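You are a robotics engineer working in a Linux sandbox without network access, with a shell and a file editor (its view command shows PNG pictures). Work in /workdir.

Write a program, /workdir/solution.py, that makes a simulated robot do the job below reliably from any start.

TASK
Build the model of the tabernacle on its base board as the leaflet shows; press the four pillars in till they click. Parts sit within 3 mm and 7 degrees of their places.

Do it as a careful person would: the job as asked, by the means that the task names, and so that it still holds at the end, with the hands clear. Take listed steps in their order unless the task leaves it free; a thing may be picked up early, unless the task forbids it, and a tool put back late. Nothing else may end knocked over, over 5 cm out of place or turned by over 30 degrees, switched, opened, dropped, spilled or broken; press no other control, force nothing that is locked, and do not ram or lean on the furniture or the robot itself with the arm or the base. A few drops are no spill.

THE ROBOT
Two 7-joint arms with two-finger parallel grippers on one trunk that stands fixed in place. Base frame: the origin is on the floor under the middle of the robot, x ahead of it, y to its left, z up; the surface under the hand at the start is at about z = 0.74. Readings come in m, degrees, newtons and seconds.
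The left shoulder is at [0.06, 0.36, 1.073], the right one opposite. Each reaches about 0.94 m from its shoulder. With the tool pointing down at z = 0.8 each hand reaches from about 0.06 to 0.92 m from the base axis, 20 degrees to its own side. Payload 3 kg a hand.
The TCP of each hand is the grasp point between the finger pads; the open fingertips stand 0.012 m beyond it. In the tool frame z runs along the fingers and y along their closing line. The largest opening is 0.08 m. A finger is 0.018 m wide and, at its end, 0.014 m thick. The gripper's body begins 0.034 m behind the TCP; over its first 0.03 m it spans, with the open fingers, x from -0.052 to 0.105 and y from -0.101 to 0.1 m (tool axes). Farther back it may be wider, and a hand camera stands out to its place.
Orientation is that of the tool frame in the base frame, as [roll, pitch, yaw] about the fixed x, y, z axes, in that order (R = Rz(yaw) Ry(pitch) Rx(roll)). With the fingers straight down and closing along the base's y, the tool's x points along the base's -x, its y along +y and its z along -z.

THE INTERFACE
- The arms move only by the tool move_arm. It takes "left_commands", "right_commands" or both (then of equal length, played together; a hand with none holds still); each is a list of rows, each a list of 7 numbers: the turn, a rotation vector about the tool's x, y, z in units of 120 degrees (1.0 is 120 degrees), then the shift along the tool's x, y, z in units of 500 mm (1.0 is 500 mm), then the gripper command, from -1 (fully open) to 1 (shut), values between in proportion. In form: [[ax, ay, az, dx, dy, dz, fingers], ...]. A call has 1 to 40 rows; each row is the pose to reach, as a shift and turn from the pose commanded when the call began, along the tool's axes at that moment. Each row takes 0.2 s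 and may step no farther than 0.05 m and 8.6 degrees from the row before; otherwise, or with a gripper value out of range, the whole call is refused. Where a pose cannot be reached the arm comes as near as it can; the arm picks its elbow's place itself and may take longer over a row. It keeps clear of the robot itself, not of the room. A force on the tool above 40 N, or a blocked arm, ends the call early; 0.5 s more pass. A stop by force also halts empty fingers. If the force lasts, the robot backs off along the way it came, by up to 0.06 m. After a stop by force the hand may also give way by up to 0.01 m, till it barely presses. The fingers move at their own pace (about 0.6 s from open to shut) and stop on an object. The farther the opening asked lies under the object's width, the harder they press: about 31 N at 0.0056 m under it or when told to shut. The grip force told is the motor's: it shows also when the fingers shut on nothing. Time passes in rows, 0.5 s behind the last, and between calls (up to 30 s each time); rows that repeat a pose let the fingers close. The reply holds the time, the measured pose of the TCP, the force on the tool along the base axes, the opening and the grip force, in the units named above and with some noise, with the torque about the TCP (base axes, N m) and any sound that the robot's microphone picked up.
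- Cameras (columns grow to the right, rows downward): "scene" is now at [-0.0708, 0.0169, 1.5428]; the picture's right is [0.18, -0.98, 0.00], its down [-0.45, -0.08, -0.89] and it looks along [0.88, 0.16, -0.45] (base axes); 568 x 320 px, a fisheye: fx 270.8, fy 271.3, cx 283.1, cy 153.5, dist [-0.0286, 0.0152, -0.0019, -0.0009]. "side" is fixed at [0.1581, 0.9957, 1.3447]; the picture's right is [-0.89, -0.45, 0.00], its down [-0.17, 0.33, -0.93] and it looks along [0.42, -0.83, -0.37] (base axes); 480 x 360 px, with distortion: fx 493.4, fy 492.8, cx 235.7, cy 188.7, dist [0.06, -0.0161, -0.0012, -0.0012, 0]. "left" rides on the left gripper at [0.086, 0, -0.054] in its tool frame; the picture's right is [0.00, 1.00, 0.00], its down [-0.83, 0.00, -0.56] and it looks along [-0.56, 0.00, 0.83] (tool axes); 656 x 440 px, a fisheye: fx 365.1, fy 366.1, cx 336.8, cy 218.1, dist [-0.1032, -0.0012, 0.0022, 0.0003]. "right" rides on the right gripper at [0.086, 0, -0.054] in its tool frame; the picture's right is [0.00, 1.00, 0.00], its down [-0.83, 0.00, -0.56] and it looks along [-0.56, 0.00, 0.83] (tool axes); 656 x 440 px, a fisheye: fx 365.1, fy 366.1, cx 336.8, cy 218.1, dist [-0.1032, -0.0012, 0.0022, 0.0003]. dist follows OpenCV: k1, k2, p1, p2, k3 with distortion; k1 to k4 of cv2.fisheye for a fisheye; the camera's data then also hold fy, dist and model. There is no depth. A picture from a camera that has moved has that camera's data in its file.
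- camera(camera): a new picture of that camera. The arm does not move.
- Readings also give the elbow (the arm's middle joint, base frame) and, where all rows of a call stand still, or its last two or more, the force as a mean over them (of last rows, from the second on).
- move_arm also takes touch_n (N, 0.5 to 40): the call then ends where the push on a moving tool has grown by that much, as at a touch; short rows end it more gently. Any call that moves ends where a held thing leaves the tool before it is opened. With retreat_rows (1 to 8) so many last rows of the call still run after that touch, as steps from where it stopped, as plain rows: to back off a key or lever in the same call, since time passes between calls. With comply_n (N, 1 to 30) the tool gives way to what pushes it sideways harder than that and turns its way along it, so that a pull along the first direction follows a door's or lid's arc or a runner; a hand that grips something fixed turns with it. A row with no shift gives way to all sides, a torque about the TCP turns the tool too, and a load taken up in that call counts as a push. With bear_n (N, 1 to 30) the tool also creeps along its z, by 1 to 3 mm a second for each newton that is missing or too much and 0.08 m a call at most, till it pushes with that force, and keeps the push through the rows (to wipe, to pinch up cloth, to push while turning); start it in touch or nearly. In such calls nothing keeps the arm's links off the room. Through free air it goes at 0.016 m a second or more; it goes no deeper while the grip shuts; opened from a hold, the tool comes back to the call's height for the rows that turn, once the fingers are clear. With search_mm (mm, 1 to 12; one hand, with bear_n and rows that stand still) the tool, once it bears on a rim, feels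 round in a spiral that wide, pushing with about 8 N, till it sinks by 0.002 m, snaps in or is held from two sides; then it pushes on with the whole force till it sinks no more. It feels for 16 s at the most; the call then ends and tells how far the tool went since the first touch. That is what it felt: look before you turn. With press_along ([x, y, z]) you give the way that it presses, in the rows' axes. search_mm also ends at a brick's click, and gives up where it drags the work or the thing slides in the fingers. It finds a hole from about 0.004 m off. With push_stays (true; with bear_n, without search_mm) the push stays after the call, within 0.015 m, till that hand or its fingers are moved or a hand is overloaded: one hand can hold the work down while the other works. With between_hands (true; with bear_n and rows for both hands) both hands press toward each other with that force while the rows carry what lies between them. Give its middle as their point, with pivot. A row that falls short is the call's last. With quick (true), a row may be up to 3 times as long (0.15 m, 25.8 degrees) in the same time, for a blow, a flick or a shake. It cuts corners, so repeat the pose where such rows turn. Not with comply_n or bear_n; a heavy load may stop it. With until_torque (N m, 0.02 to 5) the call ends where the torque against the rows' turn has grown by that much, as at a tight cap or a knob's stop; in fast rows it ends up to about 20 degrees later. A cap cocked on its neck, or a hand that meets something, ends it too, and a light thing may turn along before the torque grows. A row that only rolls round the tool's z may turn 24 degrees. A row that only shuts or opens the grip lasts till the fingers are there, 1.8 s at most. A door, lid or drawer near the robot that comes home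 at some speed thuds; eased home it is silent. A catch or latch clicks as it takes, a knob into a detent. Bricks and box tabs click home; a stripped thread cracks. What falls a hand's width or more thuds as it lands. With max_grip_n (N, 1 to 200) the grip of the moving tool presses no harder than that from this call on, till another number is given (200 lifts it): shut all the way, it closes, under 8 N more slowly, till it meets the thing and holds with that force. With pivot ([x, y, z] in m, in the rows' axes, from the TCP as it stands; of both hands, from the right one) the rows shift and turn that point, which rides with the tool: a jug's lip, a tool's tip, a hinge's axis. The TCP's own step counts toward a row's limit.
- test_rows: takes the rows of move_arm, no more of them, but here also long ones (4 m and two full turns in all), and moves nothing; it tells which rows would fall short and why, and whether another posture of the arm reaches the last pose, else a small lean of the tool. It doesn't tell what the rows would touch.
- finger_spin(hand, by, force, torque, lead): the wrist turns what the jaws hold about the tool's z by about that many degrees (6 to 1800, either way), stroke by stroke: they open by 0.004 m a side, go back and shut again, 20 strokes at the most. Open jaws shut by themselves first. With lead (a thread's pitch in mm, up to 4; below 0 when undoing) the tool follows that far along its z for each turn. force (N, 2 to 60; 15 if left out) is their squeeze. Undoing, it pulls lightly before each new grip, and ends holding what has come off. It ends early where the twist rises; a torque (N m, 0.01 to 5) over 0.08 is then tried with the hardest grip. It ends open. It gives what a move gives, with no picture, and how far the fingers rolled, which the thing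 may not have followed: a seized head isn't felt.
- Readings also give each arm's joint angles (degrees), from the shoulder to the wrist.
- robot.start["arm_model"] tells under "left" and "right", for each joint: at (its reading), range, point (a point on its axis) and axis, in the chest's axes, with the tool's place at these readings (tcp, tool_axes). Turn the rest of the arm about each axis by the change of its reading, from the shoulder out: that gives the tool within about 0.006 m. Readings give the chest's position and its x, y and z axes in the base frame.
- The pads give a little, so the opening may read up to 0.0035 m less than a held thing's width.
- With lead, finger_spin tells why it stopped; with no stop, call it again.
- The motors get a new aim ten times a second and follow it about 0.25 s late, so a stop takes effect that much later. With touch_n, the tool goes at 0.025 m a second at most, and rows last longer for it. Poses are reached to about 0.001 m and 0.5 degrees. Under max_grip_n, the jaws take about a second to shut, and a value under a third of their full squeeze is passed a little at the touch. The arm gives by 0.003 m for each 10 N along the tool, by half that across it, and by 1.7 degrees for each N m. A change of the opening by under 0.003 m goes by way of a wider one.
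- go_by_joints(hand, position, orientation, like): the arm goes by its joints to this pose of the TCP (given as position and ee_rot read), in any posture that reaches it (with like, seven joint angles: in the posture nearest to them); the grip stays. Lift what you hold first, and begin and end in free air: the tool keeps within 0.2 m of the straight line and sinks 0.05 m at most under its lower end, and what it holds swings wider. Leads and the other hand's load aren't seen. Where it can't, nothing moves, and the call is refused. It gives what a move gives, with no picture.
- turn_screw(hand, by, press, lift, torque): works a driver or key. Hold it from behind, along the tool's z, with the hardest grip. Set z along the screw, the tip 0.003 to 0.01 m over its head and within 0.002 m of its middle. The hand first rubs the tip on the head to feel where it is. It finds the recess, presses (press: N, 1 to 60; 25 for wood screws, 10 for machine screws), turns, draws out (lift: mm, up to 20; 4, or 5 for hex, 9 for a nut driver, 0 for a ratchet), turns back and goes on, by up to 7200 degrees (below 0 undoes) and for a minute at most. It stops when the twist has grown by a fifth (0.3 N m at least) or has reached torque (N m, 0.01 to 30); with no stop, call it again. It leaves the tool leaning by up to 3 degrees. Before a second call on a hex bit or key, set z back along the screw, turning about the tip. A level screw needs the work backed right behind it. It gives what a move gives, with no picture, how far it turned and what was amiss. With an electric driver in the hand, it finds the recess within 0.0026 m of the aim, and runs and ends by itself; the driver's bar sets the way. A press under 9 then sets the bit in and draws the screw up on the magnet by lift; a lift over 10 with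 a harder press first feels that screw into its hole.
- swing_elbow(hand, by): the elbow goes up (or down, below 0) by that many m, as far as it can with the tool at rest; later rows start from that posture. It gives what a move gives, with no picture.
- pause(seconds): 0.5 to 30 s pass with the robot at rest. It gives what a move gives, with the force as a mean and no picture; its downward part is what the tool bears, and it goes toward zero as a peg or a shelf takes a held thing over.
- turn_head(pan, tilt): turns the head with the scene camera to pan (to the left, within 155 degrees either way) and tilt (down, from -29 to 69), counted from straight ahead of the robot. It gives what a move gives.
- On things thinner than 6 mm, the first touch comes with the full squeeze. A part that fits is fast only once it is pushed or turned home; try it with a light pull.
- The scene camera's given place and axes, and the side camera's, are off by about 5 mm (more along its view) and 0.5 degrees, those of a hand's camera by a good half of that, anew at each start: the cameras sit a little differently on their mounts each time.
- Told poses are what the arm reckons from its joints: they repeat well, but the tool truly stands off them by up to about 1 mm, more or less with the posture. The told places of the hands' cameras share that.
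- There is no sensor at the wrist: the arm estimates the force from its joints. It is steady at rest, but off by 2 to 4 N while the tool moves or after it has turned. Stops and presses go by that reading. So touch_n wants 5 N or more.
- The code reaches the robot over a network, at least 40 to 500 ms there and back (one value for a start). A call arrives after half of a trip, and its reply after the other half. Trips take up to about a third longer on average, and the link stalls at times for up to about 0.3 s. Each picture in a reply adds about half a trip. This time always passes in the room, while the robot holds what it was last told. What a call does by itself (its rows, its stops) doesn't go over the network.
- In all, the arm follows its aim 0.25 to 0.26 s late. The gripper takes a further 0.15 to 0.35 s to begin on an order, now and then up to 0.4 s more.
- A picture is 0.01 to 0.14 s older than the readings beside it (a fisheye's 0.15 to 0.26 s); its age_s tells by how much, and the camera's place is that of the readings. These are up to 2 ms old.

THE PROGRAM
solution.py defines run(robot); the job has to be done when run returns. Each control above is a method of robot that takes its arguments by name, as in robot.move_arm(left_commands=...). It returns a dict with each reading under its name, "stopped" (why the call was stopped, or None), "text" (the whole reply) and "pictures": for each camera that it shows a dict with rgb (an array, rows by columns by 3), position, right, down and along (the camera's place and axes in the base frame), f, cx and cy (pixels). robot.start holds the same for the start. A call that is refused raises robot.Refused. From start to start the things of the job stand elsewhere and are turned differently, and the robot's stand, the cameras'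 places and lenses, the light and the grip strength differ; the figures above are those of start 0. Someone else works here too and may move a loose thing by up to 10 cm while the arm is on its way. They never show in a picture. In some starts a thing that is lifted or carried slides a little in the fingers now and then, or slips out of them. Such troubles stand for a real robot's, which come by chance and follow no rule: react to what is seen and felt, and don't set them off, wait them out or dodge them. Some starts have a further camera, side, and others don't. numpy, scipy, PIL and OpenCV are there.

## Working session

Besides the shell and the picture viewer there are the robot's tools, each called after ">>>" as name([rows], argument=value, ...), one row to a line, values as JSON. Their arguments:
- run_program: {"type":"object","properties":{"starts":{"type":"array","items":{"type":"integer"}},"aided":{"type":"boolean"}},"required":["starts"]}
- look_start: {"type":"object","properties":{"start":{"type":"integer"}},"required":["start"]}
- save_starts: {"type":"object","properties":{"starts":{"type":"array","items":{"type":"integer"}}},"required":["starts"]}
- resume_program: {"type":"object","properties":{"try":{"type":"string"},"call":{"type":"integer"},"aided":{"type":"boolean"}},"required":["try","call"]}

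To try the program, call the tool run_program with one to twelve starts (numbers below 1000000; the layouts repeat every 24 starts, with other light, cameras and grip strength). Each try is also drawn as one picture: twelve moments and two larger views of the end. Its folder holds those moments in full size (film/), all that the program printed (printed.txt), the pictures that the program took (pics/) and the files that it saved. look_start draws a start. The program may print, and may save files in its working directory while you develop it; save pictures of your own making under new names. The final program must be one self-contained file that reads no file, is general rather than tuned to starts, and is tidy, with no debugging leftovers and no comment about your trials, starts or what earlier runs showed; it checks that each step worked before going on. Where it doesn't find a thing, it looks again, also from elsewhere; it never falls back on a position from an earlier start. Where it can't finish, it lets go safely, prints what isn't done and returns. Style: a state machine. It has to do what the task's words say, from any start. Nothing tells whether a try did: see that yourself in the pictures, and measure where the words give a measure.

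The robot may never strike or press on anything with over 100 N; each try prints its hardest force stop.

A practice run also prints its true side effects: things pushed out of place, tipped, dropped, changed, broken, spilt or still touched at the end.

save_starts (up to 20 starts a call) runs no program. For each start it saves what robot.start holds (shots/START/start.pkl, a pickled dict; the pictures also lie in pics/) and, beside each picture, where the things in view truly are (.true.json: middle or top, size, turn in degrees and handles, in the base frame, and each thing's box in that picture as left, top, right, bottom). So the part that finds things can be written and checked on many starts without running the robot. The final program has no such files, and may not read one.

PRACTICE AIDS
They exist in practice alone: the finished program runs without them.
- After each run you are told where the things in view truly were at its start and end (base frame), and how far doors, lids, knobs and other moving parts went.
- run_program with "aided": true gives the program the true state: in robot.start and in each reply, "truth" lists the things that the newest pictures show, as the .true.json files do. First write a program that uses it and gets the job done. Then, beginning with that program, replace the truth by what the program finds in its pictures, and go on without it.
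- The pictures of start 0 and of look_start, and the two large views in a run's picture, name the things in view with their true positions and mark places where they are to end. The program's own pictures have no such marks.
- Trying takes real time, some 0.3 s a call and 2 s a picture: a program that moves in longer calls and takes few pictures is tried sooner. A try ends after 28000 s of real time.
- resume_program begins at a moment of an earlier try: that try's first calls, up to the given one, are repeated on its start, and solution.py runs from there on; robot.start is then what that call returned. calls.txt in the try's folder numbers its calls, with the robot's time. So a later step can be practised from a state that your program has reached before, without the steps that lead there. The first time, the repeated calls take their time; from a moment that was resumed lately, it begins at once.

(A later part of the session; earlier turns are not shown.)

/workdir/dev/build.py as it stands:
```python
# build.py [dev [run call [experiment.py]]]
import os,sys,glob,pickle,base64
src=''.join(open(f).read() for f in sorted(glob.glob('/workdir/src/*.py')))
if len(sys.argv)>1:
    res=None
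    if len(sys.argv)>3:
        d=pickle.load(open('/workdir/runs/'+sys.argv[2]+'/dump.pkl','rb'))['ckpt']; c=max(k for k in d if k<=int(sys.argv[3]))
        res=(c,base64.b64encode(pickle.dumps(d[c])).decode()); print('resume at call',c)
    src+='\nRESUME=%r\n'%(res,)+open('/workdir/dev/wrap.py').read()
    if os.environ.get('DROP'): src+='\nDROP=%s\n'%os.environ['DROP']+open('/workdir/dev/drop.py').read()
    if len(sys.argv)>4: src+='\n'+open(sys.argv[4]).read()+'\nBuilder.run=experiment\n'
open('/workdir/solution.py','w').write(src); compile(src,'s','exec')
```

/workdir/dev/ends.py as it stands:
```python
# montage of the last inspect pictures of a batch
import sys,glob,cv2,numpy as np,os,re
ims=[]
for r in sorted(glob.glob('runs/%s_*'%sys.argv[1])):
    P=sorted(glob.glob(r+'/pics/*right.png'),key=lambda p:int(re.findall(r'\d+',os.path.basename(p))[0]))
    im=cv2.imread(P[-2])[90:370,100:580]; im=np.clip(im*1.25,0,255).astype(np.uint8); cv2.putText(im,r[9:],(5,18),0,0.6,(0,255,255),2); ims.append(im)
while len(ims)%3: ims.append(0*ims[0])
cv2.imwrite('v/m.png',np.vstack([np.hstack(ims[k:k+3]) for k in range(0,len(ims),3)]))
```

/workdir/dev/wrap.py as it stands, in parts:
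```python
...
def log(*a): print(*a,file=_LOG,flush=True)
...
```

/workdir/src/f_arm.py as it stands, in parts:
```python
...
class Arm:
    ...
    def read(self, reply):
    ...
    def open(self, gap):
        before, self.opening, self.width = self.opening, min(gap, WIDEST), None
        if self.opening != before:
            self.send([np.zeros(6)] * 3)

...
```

```bash
cd /workdir; cat /tmp/d1.txt; python3 dev/build.py; cp -r src /tmp/src_043; grep -c "log(\|_DUMP\|RESUME" solution.py; tail -5 solution.py
```

```text
6
            print('not done:', ', '.join(seat.kind.name for seat in self.open_seats()))


def run(robot):
    Builder(robot).run()
```

>>> run_program(starts=[164,165,166,167,168,169,170,171,172,173,174,175])

```text
start 164: the program ran to its end; ended at 1224 s after 856 calls; force stops 0; side effects: none; picture: runs/043_start164/film.png
truly, at the start (base frame, m): model base board middle [0.731, -0.144, 0.755], turned -91.0 degrees; model ark middle [0.594, -0.105, 0.752], turned -75.0 degrees; winged ark lid middle [0.832, -0.428, 0.753], turned 109.0 degrees; incense altar middle [0.621, -0.24, 0.757], turned 75.0 degrees; showbread table middle [0.573, -0.554, 0.756], turned -6.0 degrees; seven-branched lampstand middle [0.631, -0.394, 0.764], turned -80.0 degrees; laver foot middle [0.566, -0.248, 0.753], turned -119.0 degrees; laver basin middle [0.768, -0.428, 0.749], turned -65.0 degrees; bronze altar middle [0.848, -0.534, 0.757], turned -66.0 degrees; fire grate middle [0.786, -0.503, 0.754], turned -143.0 degrees; end wall panel middle [0.655, 0.13, 0.783], turned -81.0 degrees; short wall panel middle [0.586, 0.119, 0.783], turned -81.0 degrees; short wall panel middle [0.69, 0.135, 0.783], turned -81.0 degrees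; long wall panel middle [0.621, 0.125, 0.783], turned -81.0 degrees; long wall panel middle [0.724, 0.14, 0.783], turned -81.0 degrees; purple veil panel middle [0.759, 0.145, 0.78], turned -81.0 degrees
truly, at the end (base frame, m): model base board middle [0.688, -0.144, 0.755], turned -91.0 degrees; model ark middle [0.69, -0.018, 0.767], turned -91.0 degrees; winged ark lid middle [0.691, -0.019, 0.786], turned 89.0 degrees; incense altar middle [0.689, -0.092, 0.772], turned 89.0 degrees; showbread table middle [0.708, -0.148, 0.771], turned 89.0 degrees; seven-branched lampstand middle [0.668, -0.148, 0.779], turned 89.0 degrees; laver foot middle [0.687, -0.241, 0.768], turned -132.0 degrees; laver basin middle [0.687, -0.241, 0.784], turned 116.0 degrees; bronze altar middle [0.686, -0.293, 0.772], turned -1.0 degrees; fire grate middle [0.686, -0.292, 0.792], turned -91.0 degrees; end wall panel middle [0.691, 0.02, 0.798], turned -1.0 degrees; short wall panel middle [0.736, -0.019, 0.798], turned -91.0 degrees; short wall panel middle [0.644, -0.017, 0.798], turned -91.0 degrees; long wall panel middle [0.734, -0.132, 0.798], turned -91.0 degrees; long wall panel middle [0.642, -0.132, 0.798], turned -91.0 degrees; purple veil panel middle [0.689, -0.063, 0.81], turned 179.0 degrees

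start 165: the program ran to its end; ended at 1568 s after 971 calls; force stops 0; side effects: none; picture: runs/043_start165/film.png
truly, at the start (base frame, m): model base board middle [0.759, -0.167, 0.755], turned -91.0 degrees; model ark middle [0.629, -0.315, 0.752], turned 137.0 degrees; winged ark lid middle [0.682, -0.452, 0.753], turned -155.0 degrees; incense altar middle [0.647, -0.113, 0.757], turned 80.0 degrees; showbread table middle [0.583, -0.071, 0.756], turned -62.0 degrees; seven-branched lampstand middle [0.799, -0.488, 0.764], turned -135.0 degrees; laver foot middle [0.624, -0.024, 0.753], turned -97.0 degrees; laver basin middle [0.613, -0.522, 0.749], turned -132.0 degrees; bronze altar middle [0.624, -0.192, 0.757], turned -163.0 degrees; fire grate middle [0.889, -0.481, 0.754], turned 179.0 degrees; end wall panel middle [0.704, 0.118, 0.783], turned -96.0 degrees; short wall panel middle [0.635, 0.125, 0.783], turned -96.0 degrees; short wall panel middle [0.739, 0.114, 0.783], turned -96.0 degrees; long wall panel middle [0.67, 0.121, 0.783], turned -96.0 degrees; long wall panel middle [0.774, 0.11, 0.783], turned -96.0 degrees; purple veil panel middle [0.809, 0.107, 0.78], turned -96.0 degrees
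truly, at the end (base frame, m): model base board middle [0.717, -0.167, 0.755], turned -91.0 degrees; model ark middle [0.719, -0.041, 0.767], turned 89.0 degrees; winged ark lid middle [0.719, -0.042, 0.786], turned 89.0 degrees; incense altar middle [0.717, -0.115, 0.772], turned 89.0 degrees; showbread table middle [0.737, -0.171, 0.771], turned -90.0 degrees; seven-branched lampstand middle [0.697, -0.171, 0.779], turned -91.0 degrees; laver foot middle [0.716, -0.264, 0.768], turned -112.0 degrees; laver basin middle [0.717, -0.263, 0.784], turned -73.0 degrees; bronze altar middle [0.716, -0.316, 0.772], turned 179.0 degrees; fire grate middle [0.716, -0.315, 0.792], turned 179.0 degrees; end wall panel middle [0.719, -0.003, 0.798], turned 180.0 degrees; short wall panel middle [0.765, -0.041, 0.798], turned -91.0 degrees; short wall panel middle [0.672, -0.04, 0.798], turned -91.0 degrees; long wall panel middle [0.763, -0.155, 0.798], turned -91.0 degrees; long wall panel middle [0.671, -0.155, 0.798], turned -91.0 degrees; purple veil panel middle [0.718, -0.085, 0.81], turned 179.0 degrees

start 166: the program ran to its end; ended at 1249 s after 898 calls; force stops 0; side effects: none; picture: runs/043_start166/film.png
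truly, at the start (base frame, m): model base board middle [0.738, -0.17, 0.755], turned -90.0 degrees; model ark middle [0.591, -0.134, 0.752], turned 101.0 degrees; winged ark lid middle [0.652, -0.528, 0.753], turned -37.0 degrees; incense altar middle [0.618, -0.004, 0.757], turned 34.0 degrees; showbread table middle [0.576, -0.51, 0.756], turned 168.0 degrees; seven-branched lampstand middle [0.587, -0.062, 0.764], turned -90.0 degrees; laver foot middle [0.557, 0.021, 0.753], turned 159.0 degrees; laver basin middle [0.694, -0.414, 0.749], turned -13.0 degrees; bronze altar middle [0.71, -0.477, 0.757], turned 6.0 degrees; fire grate middle [0.586, -0.186, 0.754], turned 47.0 degrees; end wall panel middle [0.678, 0.115, 0.783], turned -80.0 degrees; short wall panel middle [0.609, 0.104, 0.783], turned -80.0 degrees; short wall panel middle [0.712, 0.121, 0.783], turned -80.0 degrees; long wall panel middle [0.643, 0.109, 0.783], turned -80.0 degrees; long wall panel middle [0.747, 0.127, 0.783], turned -80.0 degrees; purple veil panel middle [0.781, 0.133, 0.78], turned -80.0 degrees
truly, at the end (base frame, m): model base board middle [0.737, -0.17, 0.755], turned -90.0 degrees; model ark middle [0.737, -0.044, 0.767], turned 90.0 degrees; winged ark lid middle [0.737, -0.044, 0.786], turned 90.0 degrees; incense altar middle [0.737, -0.118, 0.772], turned 0.0 degrees; showbread table middle [0.757, -0.174, 0.771], turned -90.0 degrees; seven-branched lampstand middle [0.717, -0.174, 0.779], turned -90.0 degrees; laver foot middle [0.738, -0.267, 0.768], turned 143.0 degrees; laver basin middle [0.738, -0.267, 0.784], turned -45.0 degrees; bronze altar middle [0.738, -0.319, 0.772], turned 0.0 degrees; fire grate middle [0.738, -0.319, 0.792], turned 0.0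 degrees; end wall panel middle [0.737, -0.006, 0.798], turned -180.0 degrees; short wall panel middle [0.783, -0.044, 0.798], turned -90.0 degrees; short wall panel middle [0.691, -0.044, 0.798], turned -90.0 degrees; long wall panel middle [0.783, -0.158, 0.798], turned -90.0 degrees; long wall panel middle [0.691, -0.158, 0.798], turned -90.0 degrees; purple veil panel middle [0.737, -0.088, 0.81], turned -180.0 degrees

start 167: the program ran to its end; ended at 1644 s after 941 calls; force stops 0; side effects: none; picture: runs/043_start167/film.png
truly, at the start (base frame, m): model base board middle [0.806, -0.18, 0.755], turned -89.0 degrees; model ark middle [0.618, -0.195, 0.752], turned -20.0 degrees; winged ark lid middle [0.861, -0.5, 0.753], turned -13.0 degrees; incense altar middle [0.637, -0.002, 0.757], turned 153.0 degrees; showbread table middle [0.771, -0.425, 0.756], turned -58.0 degrees; seven-branched lampstand middle [0.734, -0.504, 0.764], turned 157.0 degrees; laver foot middle [0.61, 0.047, 0.753], turned -178.0 degrees; laver basin middle [0.799, -0.542, 0.749], turned -151.0 degrees; bronze altar middle [0.649, -0.3, 0.757], turned 43.0 degrees; fire grate middle [0.869, -0.408, 0.754], turned 120.0 degrees; end wall panel middle [0.731, 0.13, 0.783], turned -97.0 degrees; short wall panel middle [0.662, 0.139, 0.783], turned -97.0 degrees; short wall panel middle [0.766, 0.126, 0.783], turned -97.0 degrees; long wall panel middle [0.697, 0.134, 0.783], turned -97.0 degrees; long wall panel middle [0.801, 0.122, 0.783], turned -97.0 degrees; purple veil panel middle [0.836, 0.117, 0.78], turned -97.0 degrees
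truly, at the end (base frame, m): model base board middle [0.764, -0.18, 0.755], turned -88.0 degrees; model ark middle [0.761, -0.055, 0.767], turned -88.0 degrees; winged ark lid middle [0.761, -0.055, 0.786], turned -88.0 degrees; incense altar middle [0.762, -0.128, 0.772], turned 92.0 degrees; showbread table middle [0.784, -0.184, 0.771], turned -88.0 degrees; seven-branched lampstand middle [0.744, -0.185, 0.779], turned 92.0 degrees; laver foot middle [0.767, -0.277, 0.768], turned 171.0 degrees; laver basin middle [0.767, -0.277, 0.784], turned -117.0 degrees; bronze altar middle [0.768, -0.329, 0.772], turned 2.0 degrees; fire grate middle [0.768, -0.329, 0.792], turned 92.0 degrees; end wall panel middle [0.759, -0.016, 0.798], turned -179.0 degrees; short wall panel middle [0.806, -0.053, 0.798], turned -89.0 degrees; short wall panel middle [0.715, -0.056, 0.798], turned -88.0 degrees; long wall panel middle [0.81, -0.167, 0.798], turned -88.0 degrees; long wall panel middle [0.717, -0.169, 0.798], turned -89.0 degrees; purple veil panel middle [0.761, -0.099, 0.81], turned -179.0 degrees

start 168: the program ran to its end; ended at 1595 s after 962 calls; force stops 0; side effects: none; picture: runs/043_start168/film.png
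truly, at the start (base frame, m): model base board middle [0.755, -0.108, 0.755], turned -90.0 degrees; model ark middle [0.616, 0.153, 0.752], turned 39.0 degrees; winged ark lid middle [0.691, -0.37, 0.753], turned 150.0 degrees; incense altar middle [0.599, -0.239, 0.757], turned 27.0 degrees; showbread table middle [0.639, -0.458, 0.756], turned 73.0 degrees; seven-branched lampstand middle [0.576, -0.084, 0.764], turned -27.0 degrees; laver foot middle [0.928, 0.254, 0.753], turned 10.0 degrees; laver basin middle [0.763, -0.443, 0.749], turned -139.0 degrees; bronze altar middle [0.63, -0.169, 0.757], turned -167.0 degrees; fire grate middle [0.842, -0.477, 0.754], turned 120.0 degrees; end wall panel middle [0.771, 0.156, 0.783], turned -91.0 degrees; short wall panel middle [0.701, 0.157, 0.783], turned -91.0 degrees; short wall panel middle [0.806, 0.155, 0.783], turned -91.0 degrees; long wall panel middle [0.736, 0.156, 0.783], turned -91.0 degrees; long wall panel middle [0.841, 0.154, 0.783], turned -91.0 degrees; purple veil panel middle [0.876, 0.154, 0.78], turned -91.0 degrees
truly, at the end (base frame, m): model base board middle [0.713, -0.109, 0.755], turned -90.0 degrees; model ark middle [0.713, 0.017, 0.767], turned 90.0 degrees; winged ark lid middle [0.713, 0.016, 0.786], turned -90.0 degrees; incense altar middle [0.713, -0.057, 0.772], turned 90.0 degrees; showbread table middle [0.733, -0.113, 0.771], turned -90.0 degrees; seven-branched lampstand middle [0.693, -0.113, 0.779], turned -90.0 degrees; laver foot middle [0.714, -0.206, 0.768], turned 40.0 degrees; laver basin middle [0.714, -0.205, 0.784], turned -118.0 degrees; bronze altar middle [0.714, -0.258, 0.772], turned -180.0 degrees; fire grate middle [0.714, -0.257, 0.792], turned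 -180.0 degrees; end wall panel middle [0.713, 0.055, 0.798], turned -180.0 degrees; short wall panel middle [0.667, 0.017, 0.798], turned -90.0 degrees; short wall panel middle [0.759, 0.017, 0.798], turned -90.0 degrees; long wall panel middle [0.759, -0.097, 0.798], turned -90.0 degrees; long wall panel middle [0.667, -0.097, 0.798], turned -90.0 degrees; purple veil panel middle [0.712, -0.027, 0.81], turned -180.0 degrees
a step ended early: it found no way there; nothing moved

start 169: the program ran to its end; ended at 1175 s after 827 calls; force stops 0; side effects: none; picture: runs/043_start169/film.png
truly, at the start (base frame, m): model base board middle [0.755, -0.158, 0.755], turned -90.0 degrees; model ark middle [0.623, -0.406, 0.752], turned 69.0 degrees; winged ark lid middle [0.629, -0.221, 0.753], turned 68.0 degrees; incense altar middle [0.624, -0.089, 0.757], turned -25.0 degrees; showbread table middle [0.816, -0.473, 0.756], turned 0.0 degrees; seven-branched lampstand middle [0.559, -0.164, 0.764], turned 136.0 degrees; laver foot middle [0.607, 0.053, 0.753], turned -48.0 degrees; laver basin middle [0.573, -0.538, 0.749], turned 21.0 degrees; bronze altar middle [0.742, -0.488, 0.757], turned 162.0 degrees; fire grate middle [0.769, -0.41, 0.754], turned -142.0 degrees; end wall panel middle [0.738, 0.125, 0.783], turned -98.0 degrees; short wall panel middle [0.668, 0.134, 0.783], turned -98.0 degrees; short wall panel middle [0.772, 0.12, 0.783], turned -98.0 degrees; long wall panel middle [0.703, 0.129, 0.783], turned -98.0 degrees; long wall panel middle [0.807, 0.115, 0.783], turned -98.0 degrees; purple veil panel middle [0.842, 0.111, 0.78], turned -98.0 degrees
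truly, at the end (base frame, m): model base board middle [0.755, -0.158, 0.755], turned -90.0 degrees; model ark middle [0.755, -0.032, 0.767], turned 90.0 degrees; winged ark lid middle [0.755, -0.032, 0.786], turned 90.0 degrees; incense altar middle [0.755, -0.106, 0.772], turned 0.0 degrees; showbread table middle [0.775, -0.162, 0.771], turned 90.0 degrees; seven-branched lampstand middle [0.735, -0.162, 0.779], turned 90.0 degrees; laver foot middle [0.755, -0.255, 0.768], turned -108.0 degrees; laver basin middle [0.755, -0.255, 0.784], turned 52.0 degrees; bronze altar middle [0.755, -0.307, 0.772], turned 180.0 degrees; fire grate middle [0.755, -0.307, 0.792], turned -180.0 degrees; end wall panel middle [0.755, 0.006, 0.798], turned 180.0 degrees; short wall panel middle [0.709, -0.032, 0.798], turned -90.0 degrees; short wall panel middle [0.801, -0.032, 0.798], turned -90.0 degrees; long wall panel middle [0.801, -0.146, 0.798], turned -90.0 degrees; long wall panel middle [0.709, -0.146, 0.798], turned -90.0 degrees; purple veil panel middle [0.755, -0.077, 0.81], turned -180.0 degrees

start 170: the program ran to its end; ended at 1124 s after 870 calls; force stops 0; side effects: none; picture: runs/043_start170/film.png
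truly, at the start (base frame, m): model base board middle [0.798, -0.198, 0.755], turned -89.0 degrees; model ark middle [0.621, -0.156, 0.752], turned 151.0 degrees; winged ark lid middle [0.657, -0.102, 0.753], turned 94.0 degrees; incense altar middle [0.669, -0.306, 0.757], turned -87.0 degrees; showbread table middle [0.627, -0.258, 0.756], turned -177.0 degrees; seven-branched lampstand middle [0.682, -0.037, 0.764], turned 55.0 degrees; laver foot middle [0.625, -0.012, 0.753], turned 116.0 degrees; laver basin middle [0.805, -0.58, 0.749], turned -13.0 degrees; bronze altar middle [0.796, -0.472, 0.757], turned 134.0 degrees; fire grate middle [0.676, -0.532, 0.754], turned -80.0 degrees; end wall panel middle [0.731, 0.081, 0.783], turned -83.0 degrees; short wall panel middle [0.662, 0.073, 0.783], turned -83.0 degrees; short wall panel middle [0.766, 0.085, 0.783], turned -83.0 degrees; long wall panel middle [0.697, 0.077, 0.783], turned -83.0 degrees; long wall panel middle [0.801, 0.089, 0.783], turned -83.0 degrees; purple veil panel middle [0.836, 0.093, 0.78], turned -83.0 degrees
truly, at the end (base frame, m): model base board middle [0.778, -0.198, 0.755], turned -88.0 degrees; model ark middle [0.774, -0.073, 0.767], turned -88.0 degrees; winged ark lid middle [0.774, -0.073, 0.786], turned 92.0 degrees; incense altar middle [0.776, -0.146, 0.772], turned 2.0 degrees; showbread table middle [0.798, -0.201, 0.771], turned -88.0 degrees; seven-branched lampstand middle [0.758, -0.203, 0.779], turned 92.0 degrees; laver foot middle [0.781, -0.295, 0.768], turned 42.0 degrees; laver basin middle [0.781, -0.295, 0.784], turned 5.0 degrees; bronze altar middle [0.783, -0.347, 0.772], turned -178.0 degrees; fire grate middle [0.783, -0.347, 0.792], turned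 -88.0 degrees; end wall panel middle [0.773, -0.034, 0.798], turned -178.0 degrees; short wall panel middle [0.82, -0.071, 0.798], turned -88.0 degrees; short wall panel middle [0.728, -0.074, 0.798], turned -88.0 degrees; long wall panel middle [0.823, -0.185, 0.798], turned -88.0 degrees; long wall panel middle [0.732, -0.188, 0.798], turned -88.0 degrees; purple veil panel middle [0.776, -0.117, 0.81], turned -178.0 degrees

start 171: the program ran to its end; ended at 1401 s after 860 calls; force stops 0; side effects: none; picture: runs/043_start171/film.png
truly, at the start (base frame, m): model base board middle [0.796, -0.106, 0.755], turned -92.0 degrees; model ark middle [0.62, 0.137, 0.752], turned 15.0 degrees; winged ark lid middle [0.837, -0.418, 0.753], turned -101.0 degrees; incense altar middle [0.664, 0.026, 0.757], turned 160.0 degrees; showbread table middle [0.647, -0.06, 0.756], turned -85.0 degrees; seven-branched lampstand middle [0.639, -0.189, 0.764], turned 26.0 degrees; laver foot middle [0.664, -0.114, 0.753], turned -74.0 degrees; laver basin middle [0.679, -0.484, 0.749], turned -1.0 degrees; bronze altar middle [0.785, -0.36, 0.757], turned -65.0 degrees; fire grate middle [0.743, -0.436, 0.754], turned -19.0 degrees; end wall panel middle [0.749, 0.193, 0.783], turned -90.0 degrees; short wall panel middle [0.679, 0.193, 0.783], turned -90.0 degrees; short wall panel middle [0.784, 0.193, 0.783], turned -90.0 degrees; long wall panel middle [0.714, 0.193, 0.783], turned -90.0 degrees; long wall panel middle [0.819, 0.194, 0.783], turned -90.0 degrees; purple veil panel middle [0.854, 0.194, 0.78], turned -90.0 degrees
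truly, at the end (base frame, m): model base board middle [0.754, -0.105, 0.755], turned -91.0 degrees; model ark middle [0.758, 0.021, 0.767], turned -91.0 degrees; winged ark lid middle [0.758, 0.021, 0.786], turned -92.0 degrees; incense altar middle [0.755, -0.053, 0.772], turned 179.0 degrees; showbread table middle [0.775, -0.109, 0.771], turned -91.0 degrees; seven-branched lampstand middle [0.735, -0.108, 0.779], turned 89.0 degrees; laver foot middle [0.752, -0.201, 0.768], turned -75.0 degrees; laver basin middle [0.753, -0.201, 0.784], turned 40.0 degrees; bronze altar middle [0.751, -0.253, 0.772], turned -91.0 degrees; fire grate middle [0.751, -0.253, 0.792], turned -1.0 degrees; end wall panel middle [0.758, 0.059, 0.798], turned 179.0 degrees; short wall panel middle [0.711, 0.022, 0.798], turned -91.0 degrees; short wall panel middle [0.803, 0.021, 0.798], turned -91.0 degrees; long wall panel middle [0.801, -0.094, 0.798], turned -91.0 degrees; long wall panel middle [0.709, -0.092, 0.798], turned -91.0 degrees; purple veil panel middle [0.756, -0.023, 0.81], turned -1.0 degrees
the laver basin does not stand as it was seen

start 172: the program ran to its end; ended at 1260 s after 900 calls; force stops 0; side effects: none; picture: runs/043_start172/film.png
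truly, at the start (base frame, m): model base board middle [0.756, -0.157, 0.755], turned -87.0 degrees; model ark middle [0.623, -0.259, 0.752], turned 168.0 degrees; winged ark lid middle [0.603, -0.118, 0.753], turned 15.0 degrees; incense altar middle [0.611, -0.163, 0.757], turned 75.0 degrees; showbread table middle [0.628, -0.008, 0.756], turned 56.0 degrees; seven-branched lampstand middle [0.705, -0.427, 0.764], turned -96.0 degrees; laver foot middle [0.545, 0.126, 0.753], turned 84.0 degrees; laver basin middle [0.842, -0.535, 0.749], turned -110.0 degrees; bronze altar middle [0.804, -0.385, 0.757], turned -13.0 degrees; fire grate middle [0.79, -0.523, 0.754], turned -98.0 degrees; end wall panel middle [0.677, 0.138, 0.783], turned -93.0 degrees; short wall panel middle [0.607, 0.142, 0.783], turned -93.0 degrees; short wall panel middle [0.712, 0.136, 0.783], turned -93.0 degrees; long wall panel middle [0.642, 0.14, 0.783], turned -93.0 degrees; long wall panel middle [0.747, 0.134, 0.783], turned -93.0 degrees; purple veil panel middle [0.782, 0.132, 0.78], turned -93.0 degrees
truly, at the end (base frame, m): model base board middle [0.713, -0.156, 0.755], turned -87.0 degrees; model ark middle [0.707, -0.031, 0.767], turned -87.0 degrees; winged ark lid middle [0.708, -0.031, 0.786], turned 93.0 degrees; incense altar middle [0.711, -0.104, 0.772], turned 92.0 degrees; showbread table middle [0.734, -0.159, 0.771], turned -87.0 degrees; seven-branched lampstand middle [0.694, -0.161, 0.779], turned -87.0 degrees; laver foot middle [0.719, -0.253, 0.768], turned 15.0 degrees; laver basin middle [0.719, -0.252, 0.784], turned -90.0 degrees; bronze altar middle [0.721, -0.304, 0.772], turned 3.0 degrees; fire grate middle [0.722, -0.304, 0.792], turned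 -87.0 degrees; end wall panel middle [0.705, 0.008, 0.798], turned -177.0 degrees; short wall panel middle [0.753, -0.028, 0.798], turned -88.0 degrees; short wall panel middle [0.661, -0.033, 0.798], turned -87.0 degrees; long wall panel middle [0.758, -0.141, 0.798], turned -87.0 degrees; long wall panel middle [0.667, -0.146, 0.798], turned -87.0 degrees; purple veil panel middle [0.709, -0.074, 0.81], turned -177.0 degrees

start 173: the program ran to its end; ended at 1367 s after 978 calls; force stops 0; side effects: none; picture: runs/043_start173/film.png
truly, at the start (base frame, m): model base board middle [0.755, -0.211, 0.755], turned -93.0 degrees; model ark middle [0.603, -0.189, 0.752], turned -154.0 degrees; winged ark lid middle [0.74, -0.521, 0.753], turned 118.0 degrees; incense altar middle [0.625, -0.296, 0.757], turned 81.0 degrees; showbread table middle [0.631, -0.119, 0.756], turned -108.0 degrees; seven-branched lampstand middle [0.627, -0.372, 0.764], turned -156.0 degrees; laver foot middle [0.668, 0.147, 0.753], turned -50.0 degrees; laver basin middle [0.842, -0.564, 0.749], turned 161.0 degrees; bronze altar middle [0.777, -0.459, 0.757], turned 78.0 degrees; fire grate middle [0.583, -0.603, 0.754], turned -104.0 degrees; end wall panel middle [0.638, 0.069, 0.783], turned -93.0 degrees; short wall panel middle [0.568, 0.073, 0.783], turned -93.0 degrees; short wall panel middle [0.673, 0.067, 0.783], turned -93.0 degrees; long wall panel middle [0.603, 0.071, 0.783], turned -93.0 degrees; long wall panel middle [0.708, 0.065, 0.783], turned -93.0 degrees; purple veil panel middle [0.743, 0.063, 0.78], turned -93.0 degrees
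truly, at the end (base frame, m): model base board middle [0.714, -0.21, 0.755], turned -92.0 degrees; model ark middle [0.719, -0.084, 0.767], turned -92.0 degrees; winged ark lid middle [0.719, -0.084, 0.786], turned -93.0 degrees; incense altar middle [0.716, -0.158, 0.772], turned 88.0 degrees; showbread table middle [0.734, -0.215, 0.771], turned -92.0 degrees; seven-branched lampstand middle [0.694, -0.213, 0.779], turned -92.0 degrees; laver foot middle [0.711, -0.307, 0.768], turned -64.0 degrees; laver basin middle [0.712, -0.306, 0.784], turned 160.0 degrees; bronze altar middle [0.709, -0.358, 0.772], turned 88.0 degrees; fire grate middle [0.71, -0.358, 0.792], turned -92.0 degrees; end wall panel middle [0.72, -0.046, 0.798], turned 178.0 degrees; short wall panel middle [0.673, -0.082, 0.798], turned -92.0 degrees; short wall panel middle [0.765, -0.085, 0.798], turned -92.0 degrees; long wall panel middle [0.669, -0.196, 0.798], turned -92.0 degrees; long wall panel middle [0.76, -0.2, 0.798], turned -92.0 degrees; purple veil panel middle [0.718, -0.128, 0.81], turned 178.0 degrees

start 174: the program ran to its end; ended at 1753 s after 979 calls; force stops 0; side effects: none; picture: runs/043_start174/film.png
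truly, at the start (base frame, m): model base board middle [0.751, -0.101, 0.755], turned -89.0 degrees; model ark middle [0.573, 0.118, 0.752], turned 168.0 degrees; winged ark lid middle [0.629, -0.492, 0.753], turned 132.0 degrees; incense altar middle [0.644, -0.245, 0.757], turned -139.0 degrees; showbread table middle [0.631, -0.097, 0.756], turned 54.0 degrees; seven-branched lampstand middle [0.805, -0.372, 0.764], turned 52.0 degrees; laver foot middle [0.578, -0.032, 0.753], turned -114.0 degrees; laver basin middle [0.93, -0.441, 0.749], turned 121.0 degrees; bronze altar middle [0.711, -0.351, 0.757], turned 82.0 degrees; fire grate middle [0.562, -0.198, 0.754], turned -165.0 degrees; end wall panel middle [0.716, 0.161, 0.783], turned -83.0 degrees; short wall panel middle [0.647, 0.153, 0.783], turned -83.0 degrees; short wall panel middle [0.751, 0.165, 0.783], turned -83.0 degrees; long wall panel middle [0.681, 0.157, 0.783], turned -83.0 degrees; long wall panel middle [0.785, 0.17, 0.783], turned -83.0 degrees; purple veil panel middle [0.82, 0.174, 0.78], turned -83.0 degrees
truly, at the end (base frame, m): model base board middle [0.71, -0.101, 0.755], turned -88.0 degrees; model ark middle [0.706, 0.025, 0.767], turned -88.0 degrees; winged ark lid middle [0.707, 0.025, 0.786], turned -89.0 degrees; incense altar middle [0.709, -0.049, 0.772], turned -88.0 degrees; showbread table middle [0.731, -0.104, 0.771], turned 92.0 degrees; seven-branched lampstand middle [0.691, -0.106, 0.779], turned 92.0 degrees; laver foot middle [0.714, -0.198, 0.768], turned -128.0 degrees; laver basin middle [0.714, -0.198, 0.784], turned 35.0 degrees; bronze altar middle [0.716, -0.25, 0.772], turned 92.0 degrees; fire grate middle [0.716, -0.249, 0.792], turned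 -178.0 degrees; end wall panel middle [0.705, 0.063, 0.798], turned -178.0 degrees; short wall panel middle [0.66, 0.023, 0.798], turned -88.0 degrees; short wall panel middle [0.752, 0.026, 0.798], turned -88.0 degrees; long wall panel middle [0.756, -0.087, 0.798], turned -88.0 degrees; long wall panel middle [0.664, -0.091, 0.798], turned -88.0 degrees; purple veil panel middle [0.708, -0.02, 0.81], turned -178.0 degrees

start 175: the program ran to its end; ended at 1390 s after 973 calls; force stops 0; side effects: none; picture: runs/043_start175/film.png
truly, at the start (base frame, m): model base board middle [0.755, -0.208, 0.755], turned -90.0 degrees; model ark middle [0.616, -0.199, 0.752], turned 67.0 degrees; winged ark lid middle [0.785, -0.426, 0.753], turned 18.0 degrees; incense altar middle [0.612, -0.426, 0.757], turned -148.0 degrees; showbread table middle [0.59, -0.347, 0.756], turned 127.0 degrees; seven-branched lampstand middle [0.588, -0.029, 0.764], turned 44.0 degrees; laver foot middle [0.703, -0.003, 0.753], turned 87.0 degrees; laver basin middle [0.704, -0.587, 0.749], turned -4.0 degrees; bronze altar middle [0.793, -0.568, 0.757], turned 81.0 degrees; fire grate middle [0.607, -0.483, 0.754], turned -94.0 degrees; end wall panel middle [0.708, 0.081, 0.783], turned -84.0 degrees; short wall panel middle [0.638, 0.073, 0.783], turned -84.0 degrees; short wall panel middle [0.743, 0.084, 0.783], turned -84.0 degrees; long wall panel middle [0.673, 0.077, 0.783], turned -84.0 degrees; long wall panel middle [0.778, 0.088, 0.783], turned -84.0 degrees; purple veil panel middle [0.812, 0.092, 0.78], turned -84.0 degrees
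truly, at the end (base frame, m): model base board middle [0.712, -0.21, 0.755], turned -90.0 degrees; model ark middle [0.711, -0.084, 0.767], turned 90.0 degrees; winged ark lid middle [0.711, -0.084, 0.786], turned 90.0 degrees; incense altar middle [0.712, -0.158, 0.772], turned -90.0 degrees; showbread table middle [0.732, -0.213, 0.771], turned 90.0 degrees; seven-branched lampstand middle [0.692, -0.213, 0.779], turned 90.0 degrees; laver foot middle [0.713, -0.306, 0.768], turned 75.0 degrees; laver basin middle [0.713, -0.306, 0.784], turned 44.0 degrees; bronze altar middle [0.713, -0.358, 0.772], turned 90.0 degrees; fire grate middle [0.713, -0.358, 0.792], turned -90.0 degrees; end wall panel middle [0.711, -0.045, 0.798], turned -180.0 degrees; short wall panel middle [0.666, -0.084, 0.798], turned -90.0 degrees; short wall panel middle [0.757, -0.083, 0.798], turned -90.0 degrees; long wall panel middle [0.758, -0.197, 0.798], turned -90.0 degrees; long wall panel middle [0.666, -0.197, 0.798], turned -90.0 degrees; purple veil panel middle [0.711, -0.127, 0.81], turned 180.0 degrees
```

```bash
cd /workdir; python3 dev/ends.py 043; cp solution.py dev/sol_043.py; cat /tmp/d1.txt; grep -n "log(" solution.py | head; for r in runs/043_*; do echo $r $(cat $r/printed.txt | head -5); done; head -30 runs/043_start168/calls.txt; grep -ci "snap\|click" runs/043_start168/calls.txt
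```

```text
 7  (altar r5/7) r0/0 [RACK 119,12] r0/1 r0/0 r0/0 r0/0 r0/0 r5/2 [HOLDER -27,32] r10/1 (lid r0/9) r0/0 [BOARD -42,-0] r5/0 r0/0 r0/0 r0/0 [RACK -182,-19] r0/1 r0/1 r0/1 l0/1 r5/2 [RACK -115,-12] r0/2 r0/0 [RACK 177,18] 219s
11  r0/0 r0/1 r0/0 r0/0 r5/0 r0/0 r0/1 [LEAF 0,45] r30/4 [LEAF -0,-45] (lid r0/7) l5/0 [BOARD -42,0] r5/0 r0/0 r0/0 r0/0 [RACK -50,-0] l5/1 r5/1 l0/1 l0/1 l0/0 l20/3 l0/0 [RACK 50,0] 100s
661:    logs = np.log(np.asarray(rgb, np.float32) + 10)
666:LIGHTNESS = np.log(np.mean(list(COLOURS.values()), 1))
827:    logs = np.log(cv2.GaussianBlur(view.rgb, (0, 0), 0.7) + 20)
832:    seen = np.log(np.clip(at(lines, points) / np.maximum(between, plain), 1, 12))
840:    odd = (0.6 * np.log(1 + (along / 1.2) ** 2 + (drop / 0.6) ** 2) + 0.8 * np.log(1 + (tilt / 0.6) ** 2)).ravel()
909:    blueness = np.log(rgb[:, 2] / rgb[:, 0])
runs/043_start164
runs/043_start165
runs/043_start166
runs/043_start167
runs/043_start168 a step ended early: it found no way there; nothing moved
runs/043_start169
runs/043_start170
runs/043_start171 the laver basin does not stand as it was seen
runs/043_start172
runs/043_start173
runs/043_start174
runs/043_start175
1 1.7 s go_by_joints
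2 3.8 s go_by_joints
3 5.9 s go_by_joints
4 7.2 s pause
5 7.5 s camera
6 9.8 s go_by_joints
7 11.8 s go_by_joints
8 13.6 s go_by_joints
9 15.5 s go_by_joints
10 16.8 s pause
11 17.1 s camera
12 19.8 s go_by_joints
13 21.1 s pause
14 21.4 s camera
15 28.5 s go_by_joints
16 29.8 s pause
17 30.1 s camera
18 33.2 s go_by_joints
19 34.5 s pause
20 34.8 s camera
21 37.1 s go_by_joints
22 38.9 s go_by_joints
23 41.6 s go_by_joints
24 44.5 s go_by_joints
25 47.5 s go_by_joints
26 48.8 s pause
27 49.1 s camera
28 51.7 s go_by_joints
29 53.0 s pause
30 53.3 s camera
0
```

View /workdir/v/m.png

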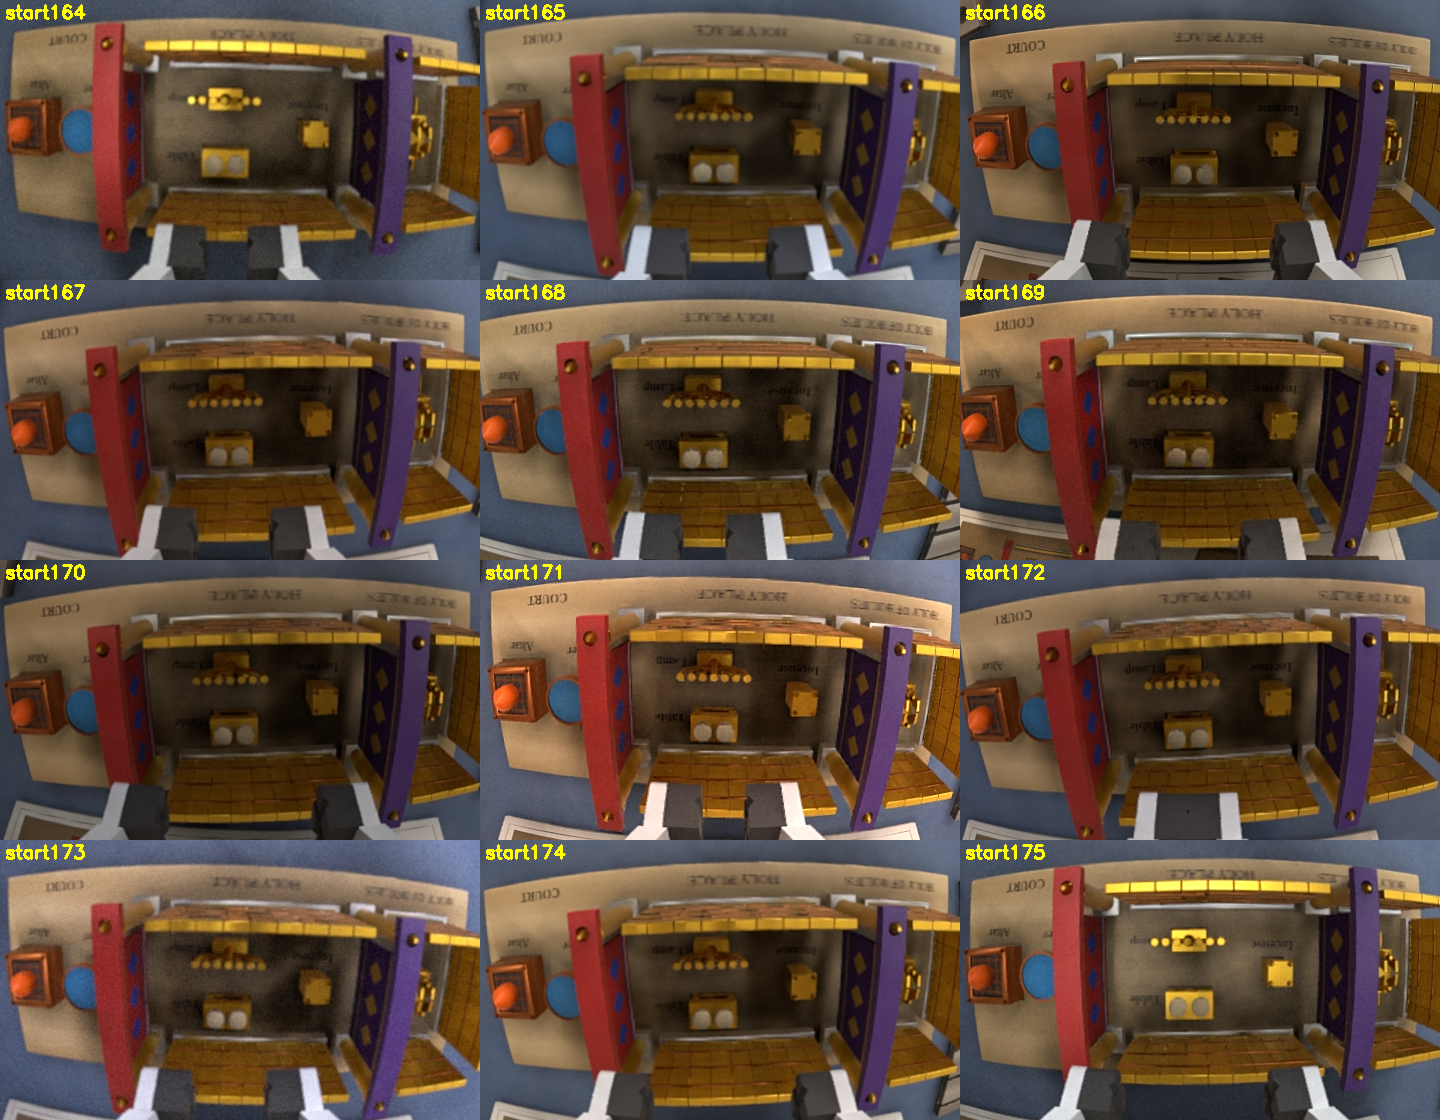

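```bash
cd /workdir; cat > dev/measure.py <<'EOF'
# rows: board, ark, lid, incense, showbread, lampstand, foot, basin, altar, grate, end wall, 2 short, 2 long, veil : x y z(mm) yaw
import numpy as np,sys
names='ark lid incense showbread lampstand foot basin altar grate end short short long long veil'.split()
place=dict(ark=[(-126,0,767,180,0)],lid=[(-126,0,786,180,0)],incense=[(-52,0,772,90,0)],showbread=[(4.2,20,771,180,0)],lampstand=[(4,-20,779,180,0)],
 foot=[(97.4,0,768,0,0)],basin=[(97.4,0,784,0,0)],altar=[(149.8,0,772,90,0)],grate=[(149.8,0,792,90,0)],end=[(-164,0,798,180,90)],
 short=[(-126,s,798,180,0) for s in(46,-46)],long=[(-12,s,798,180,0) for s in(46,-46)],veil=[(-82,0,810,180,90)])
for line in open(sys.argv[1]):
    n,*v=map(float,line.split()); v=np.array(v).reshape(-1,4); b=v[0]; worst=[]
    # the board's turn is told in whole degrees: take the value in that interval that suits the parts
    def errs(yaw):
        c,s=np.cos(np.radians(yaw)),np.sin(np.radians(yaw)); out=[]
        for k,p in zip(names,v[1:]):
            d=p[:2]-b[:2]; u=np.array([c*d[0]+s*d[1],-s*d[0]+c*d[1],p[2]])
            e=min(np.linalg.norm(u-q[:3]) for q in place[k]); sym,y0=place[k][0][3:]
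            out.append((e,abs((p[3]-yaw-y0+sym/2)%sym-sym/2) if sym else 0,k))
        return out
    e=min((errs(b[3]+t) for t in np.linspace(-.5,.5,11)),key=lambda o:sum(x[0]**2 for x in o))
    print(int(n),'worst %.1f mm (%s)'%(max(e)[0],max(e)[2]),' %.1f deg'%max(x[1] for x in e))
EOF
cat > dev/end043.txt <<'EOF'
164 688 -144 755 -91 690 -18 767 -91 691 -19 786 89 689 -92 772 89 708 -148 771 89 668 -148 779 89 687 -241 768 -132 687 -241 784 116 686 -293 772 -1 686 -292 792 -91 691 20 798 -1 736 -19 798 -91 644 -17 798 -91 734 -132 798 -91 642 -132 798 -91 689 -63 810 179
165 717 -167 755 -91 719 -41 767 89 719 -42 786 89 717 -115 772 89 737 -171 771 -90 697 -171 779 -91 716 -264 768 -112 717 -263 784 -73 716 -316 772 179 716 -315 792 179 719 -3 798 180 765 -41 798 -91 672 -40 798 -91 763 -155 798 -91 671 -155 798 -91 718 -85 810 179
166 737 -170 755 -90 737 -44 767 90 737 -44 786 90 737 -118 772 0 757 -174 771 -90 717 -174 779 -90 738 -267 768 143 738 -267 784 -45 738 -319 772 0 738 -319 792 0 737 -6 798 -180 783 -44 798 -90 691 -44 798 -90 783 -158 798 -90 691 -158 798 -90 737 -88 810 -180
167 764 -180 755 -88 761 -55 767 -88 761 -55 786 -88 762 -128 772 92 784 -184 771 -88 744 -185 779 92 767 -277 768 171 767 -277 784 -117 768 -329 772 2 768 -329 792 92 759 -16 798 -179 806 -53 798 -89 715 -56 798 -88 810 -167 798 -88 717 -169 798 -89 761 -99 810 -179
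168 713 -109 755 -90 713 17 767 90 713 16 786 -90 713 -57 772 90 733 -113 771 -90 693 -113 779 -90 714 -206 768 40 714 -205 784 -118 714 -258 772 -180 714 -257 792 -180 713 55 798 -180 667 17 798 -90 759 17 798 -90 759 -97 798 -90 667 -97 798 -90 712 -27 810 -180
169 755 -158 755 -90 755 -32 767 90 755 -32 786 90 755 -106 772 0 775 -162 771 90 735 -162 779 90 755 -255 768 -108 755 -255 784 52 755 -307 772 180 755 -307 792 -180 755 6 798 180 709 -32 798 -90 801 -32 798 -90 801 -146 798 -90 709 -146 798 -90 755 -77 810 -180
170 778 -198 755 -88 774 -73 767 -88 774 -73 786 92 776 -146 772 2 798 -201 771 -88 758 -203 779 92 781 -295 768 42 781 -295 784 5 783 -347 772 -178 783 -347 792 -88 773 -34 798 -178 820 -71 798 -88 728 -74 798 -88 823 -185 798 -88 732 -188 798 -88 776 -117 810 -178
171 754 -105 755 -91 758 21 767 -91 758 21 786 -92 755 -53 772 179 775 -109 771 -91 735 -108 779 89 752 -201 768 -75 753 -201 784 40 751 -253 772 -91 751 -253 792 -1 758 59 798 179 711 22 798 -91 803 21 798 -91 801 -94 798 -91 709 -92 798 -91 756 -23 810 -1
172 713 -156 755 -87 707 -31 767 -87 708 -31 786 93 711 -104 772 92 734 -159 771 -87 694 -161 779 -87 719 -253 768 15 719 -252 784 -90 721 -304 772 3 722 -304 792 -87 705 8 798 -177 753 -28 798 -88 661 -33 798 -87 758 -141 798 -87 667 -146 798 -87 709 -74 810 -177
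173 714 -210 755 -92 719 -84 767 -92 719 -84 786 -93 716 -158 772 88 734 -215 771 -92 694 -213 779 -92 711 -307 768 -64 712 -306 784 160 709 -358 772 88 710 -358 792 -92 720 -46 798 178 673 -82 798 -92 765 -85 798 -92 669 -196 798 -92 760 -200 798 -92 718 -128 810 178
174 710 -101 755 -88 706 25 767 -88 707 25 786 -89 709 -49 772 -88 731 -104 771 92 691 -106 779 92 714 -198 768 -128 714 -198 784 35 716 -250 772 92 716 -249 792 -178 705 63 798 -178 660 23 798 -88 752 26 798 -88 756 -87 798 -88 664 -91 798 -88 708 -20 810 -178
175 712 -210 755 -90 711 -84 767 90 711 -84 786 90 712 -158 772 -90 732 -213 771 90 692 -213 779 90 713 -306 768 75 713 -306 784 44 713 -358 772 90 713 -358 792 -90 711 -45 798 -180 666 -84 798 -90 757 -83 798 -90 758 -197 798 -90 666 -197 798 -90 711 -127 810 180
EOF
python3 dev/measure.py dev/end043.txt; cat dev/drop.py; ls start0/pics; python3 - <<'EOF'
import json,glob
for f in glob.glob('/workdir/shots/0/pics/*.true.json')[:1]: print(open(f).read()[:1500])
EOF
```

```text
164 worst 1.8 mm (grate)  0.1 deg
165 worst 1.9 mm (grate)  0.6 deg
166 worst 0.9 mm (grate)  0.2 deg
167 worst 1.2 mm (veil)  0.6 deg
168 worst 1.9 mm (grate)  0.2 deg
169 worst 1.0 mm (veil)  0.0 deg
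170 worst 1.1 mm (veil)  0.2 deg
171 worst 1.8 mm (basin)  0.7 deg
172 worst 2.0 mm (grate)  1.0 deg
173 worst 2.1 mm (grate)  1.0 deg
174 worst 1.9 mm (grate)  1.0 deg
175 worst 1.8 mm (grate)  0.4 deg
# ======== practice hook: let things go on purpose. DROP=dict(steps=(..), p=chance, rise=share of drops during the rise)
_carry=Builder.carry; _RNG=[]; _DONE=set()
def _dcarry(s):
    m=s.move; arm=m.arm
    if not _RNG: _RNG.append(np.random.default_rng(int(abs(s.scene.low[0]*1e3+m.goal.pose[0,3]*1e6))+DROP.get('seed',0)))
    rng=_RNG[0]
    if m.goal.seat and id(m.thing) not in _DONE and m.goal.seat.step in DROP.get('on',DROP['steps']):
        _DONE.add(id(m.thing))
        if rng.random()<DROP['p']:
            top=s.hover(arm.pose,s.load()); f=rng.uniform(0.15,1)
            if rng.random()<DROP['rise']:
                P=shift(*rng.normal(size=2)*DROP.get('jit',0)*MM,f*max(0.03,(top-arm.pose)[2,3]))@arm.pose; mode='rise'
            else:
                arm.move(top,0.06); way=plan_way(arm,s.hover(s.aim(),s.load()),s.scene.obstacles(),s.load()) or []
                J=[arm.joints]+[j for _,j in way]; f=rng.uniform(0,0.7); k=f*(len(J)-1); i=int(k); mode='way'
                for pose,j in way[:i]:
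                    if max(np.divide(apart(arm.pose,pose),(2*MM,1)))>1: arm.swing(pose,j)
                j=J[i]+(k-i)*(J[min(i+1,len(J)-1)]-J[i]); P=arm.kinematics.forward(j[None])[0][0]
                if max(np.divide(apart(arm.pose,P),(2*MM,1)))>1: arm.swing(P,j)
            arm.move(P,0.06); log('DROPPING',m.thing.kind.name,mode,'%.2f'%f,'at',(arm.pose@s.held)[:3,3]*1e3); print('[%d] drop %s %s'%(_CALLS[0],m.thing.kind.name,mode),end='; ')
            arm.open(arm.width+3.5*MM); raise Dropped
    return _carry(s)
Builder.carry=_dcarry
_init=Builder.__init__
def _dinit(s,r):
    _init(s,r); s._all=s.seats; s.preparations={k:v for k,v in s.preparations.items() if k in DROP['steps']}; s._skip=[x for x in s.seats if x.step not in DROP['steps']]
Builder.__init__=_dinit
_open=Builder.open_seats
Builder.open_seats=lambda s:[x for x in _open(s) if x not in s._skip]
_sb2=Builder.setback
def _dsb(s,what,state):
    r=_sb2(s,what,state); s.setbacks=min(s.setbacks,20) if _CALLS[0]<2200 else 99
    if state is State.FINISH and s.open_seats():
        lost=[t for t in s.scene.things if t.pose is None]
        kind=lost[0].kind if lost else next((t.kind for t in s.scene.present() if t.kind not in LOADS and t.fallen and any(x.kind is t.kind for x in s.open_seats())),s.open_seats()[0].kind)
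        for t in lost: s.scene.things.remove(t)
        s.scene.unknown=Boxes.of([])
        s._skip+=[x for x in s.open_seats() if x.kind is kind][-1:]+[x for x in s.open_seats() if x.host is kind or (kind is PILLAR and x.step==6)]
        print('  SKIP',kind.name); return State.CHOOSE
    return r
Builder.setback=_dsb
_rec=Scene.recognise
def _drec(s,views,thing,near,goals):
    t0=time.process_time(); _rec(s,views,thing,near,goals)
    tr=[(t['name'],t.get('centre')) for t in (_TRUTH[0] or []) if t.get('centre') and np.linalg.norm(np.array(t['centre'][:2])-near[:2])<0.08]
    log('RECOGNISED',thing.kind.name,None if thing.pose is None else (thing.body.centre*1e3,'lean %.0f'%lean_of(thing.pose),thing.host and thing.host.kind.name),'%.0fs'%(time.process_time()-t0),tr)
Scene.recognise=_drec
000_left.json
000_left.png
000_right.json
000_right.png
000_scene.json
000_scene.png
000_side.json
000_side.png
{"time_s": 0.0, "things": [{"name": "model base board", "centre": [0.755, -0.108, 0.755], "size": [0.364, 0.15, 0.03], "yaw": -90.0, "tilt": 0, "foot_top_z": [0.74, 0.77], "box": [176, 190, 276, 256]}, {"name": "model ark", "centre": [0.616, 0.153, 0.752], "size": [0.024, 0.054, 0.025], "yaw": 39.0, "tilt": 0, "foot_top_z": [0.74, 0.765], "box": [218, 266, 233, 283]}, {"name": "winged ark lid", "centre": [0.691, -0.37, 0.753], "size": [0.018, 0.03, 0.026], "yaw": 150.0, "tilt": 0, "foot_top_z": [0.74, 0.766], "box": [277, 186, 287, 195]}, {"name": "incense altar", "centre": [0.599, -0.239, 0.757], "size": [0.016, 0.016, 0.035], "yaw": 27.0, "tilt": 0, "foot_top_z": [0.74, 0.775], "box": [292, 203, 298, 216]}, {"name": "showbread table", "centre": [0.639, -0.458, 0.756], "size": [0.03, 0.018, 0.031], "yaw": 73.0, "tilt": 0, "foot_top_z": [0.74, 0.771], "box": [302, 178, 307,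 188]}, {"name": "seven-branched lampstand", "centre": [0.576, -0.084, 0.764], "size": [0.039, 0.014, 0.049], "yaw": -27.0, "tilt": 0, "foot_top_z": [0.74, 0.789], "box": [277, 220, 288, 241]}, {"name": "laver foot", "centre": [0.928, 0.254, 0.753], "size": [0.018, 0.018, 0.026], "yaw": 10.0, "tilt": 0, "foot_top_z": [0.74, 0.766], "box": [83, 258, 91, 270]}, {"name": "laver basin", "centre": [0.763, -0.443, 0.749], "size": [0.032, 0.032, 0.018], "yaw": -139.0, "tilt": 0, "foot_top_z": [0.74, 0.757], "box": [266, 176, 275, 184]}, {"name": "bronze altar", "centre": [0.63, -0.169, 0.757], "size": [0.04, 0.04,
```

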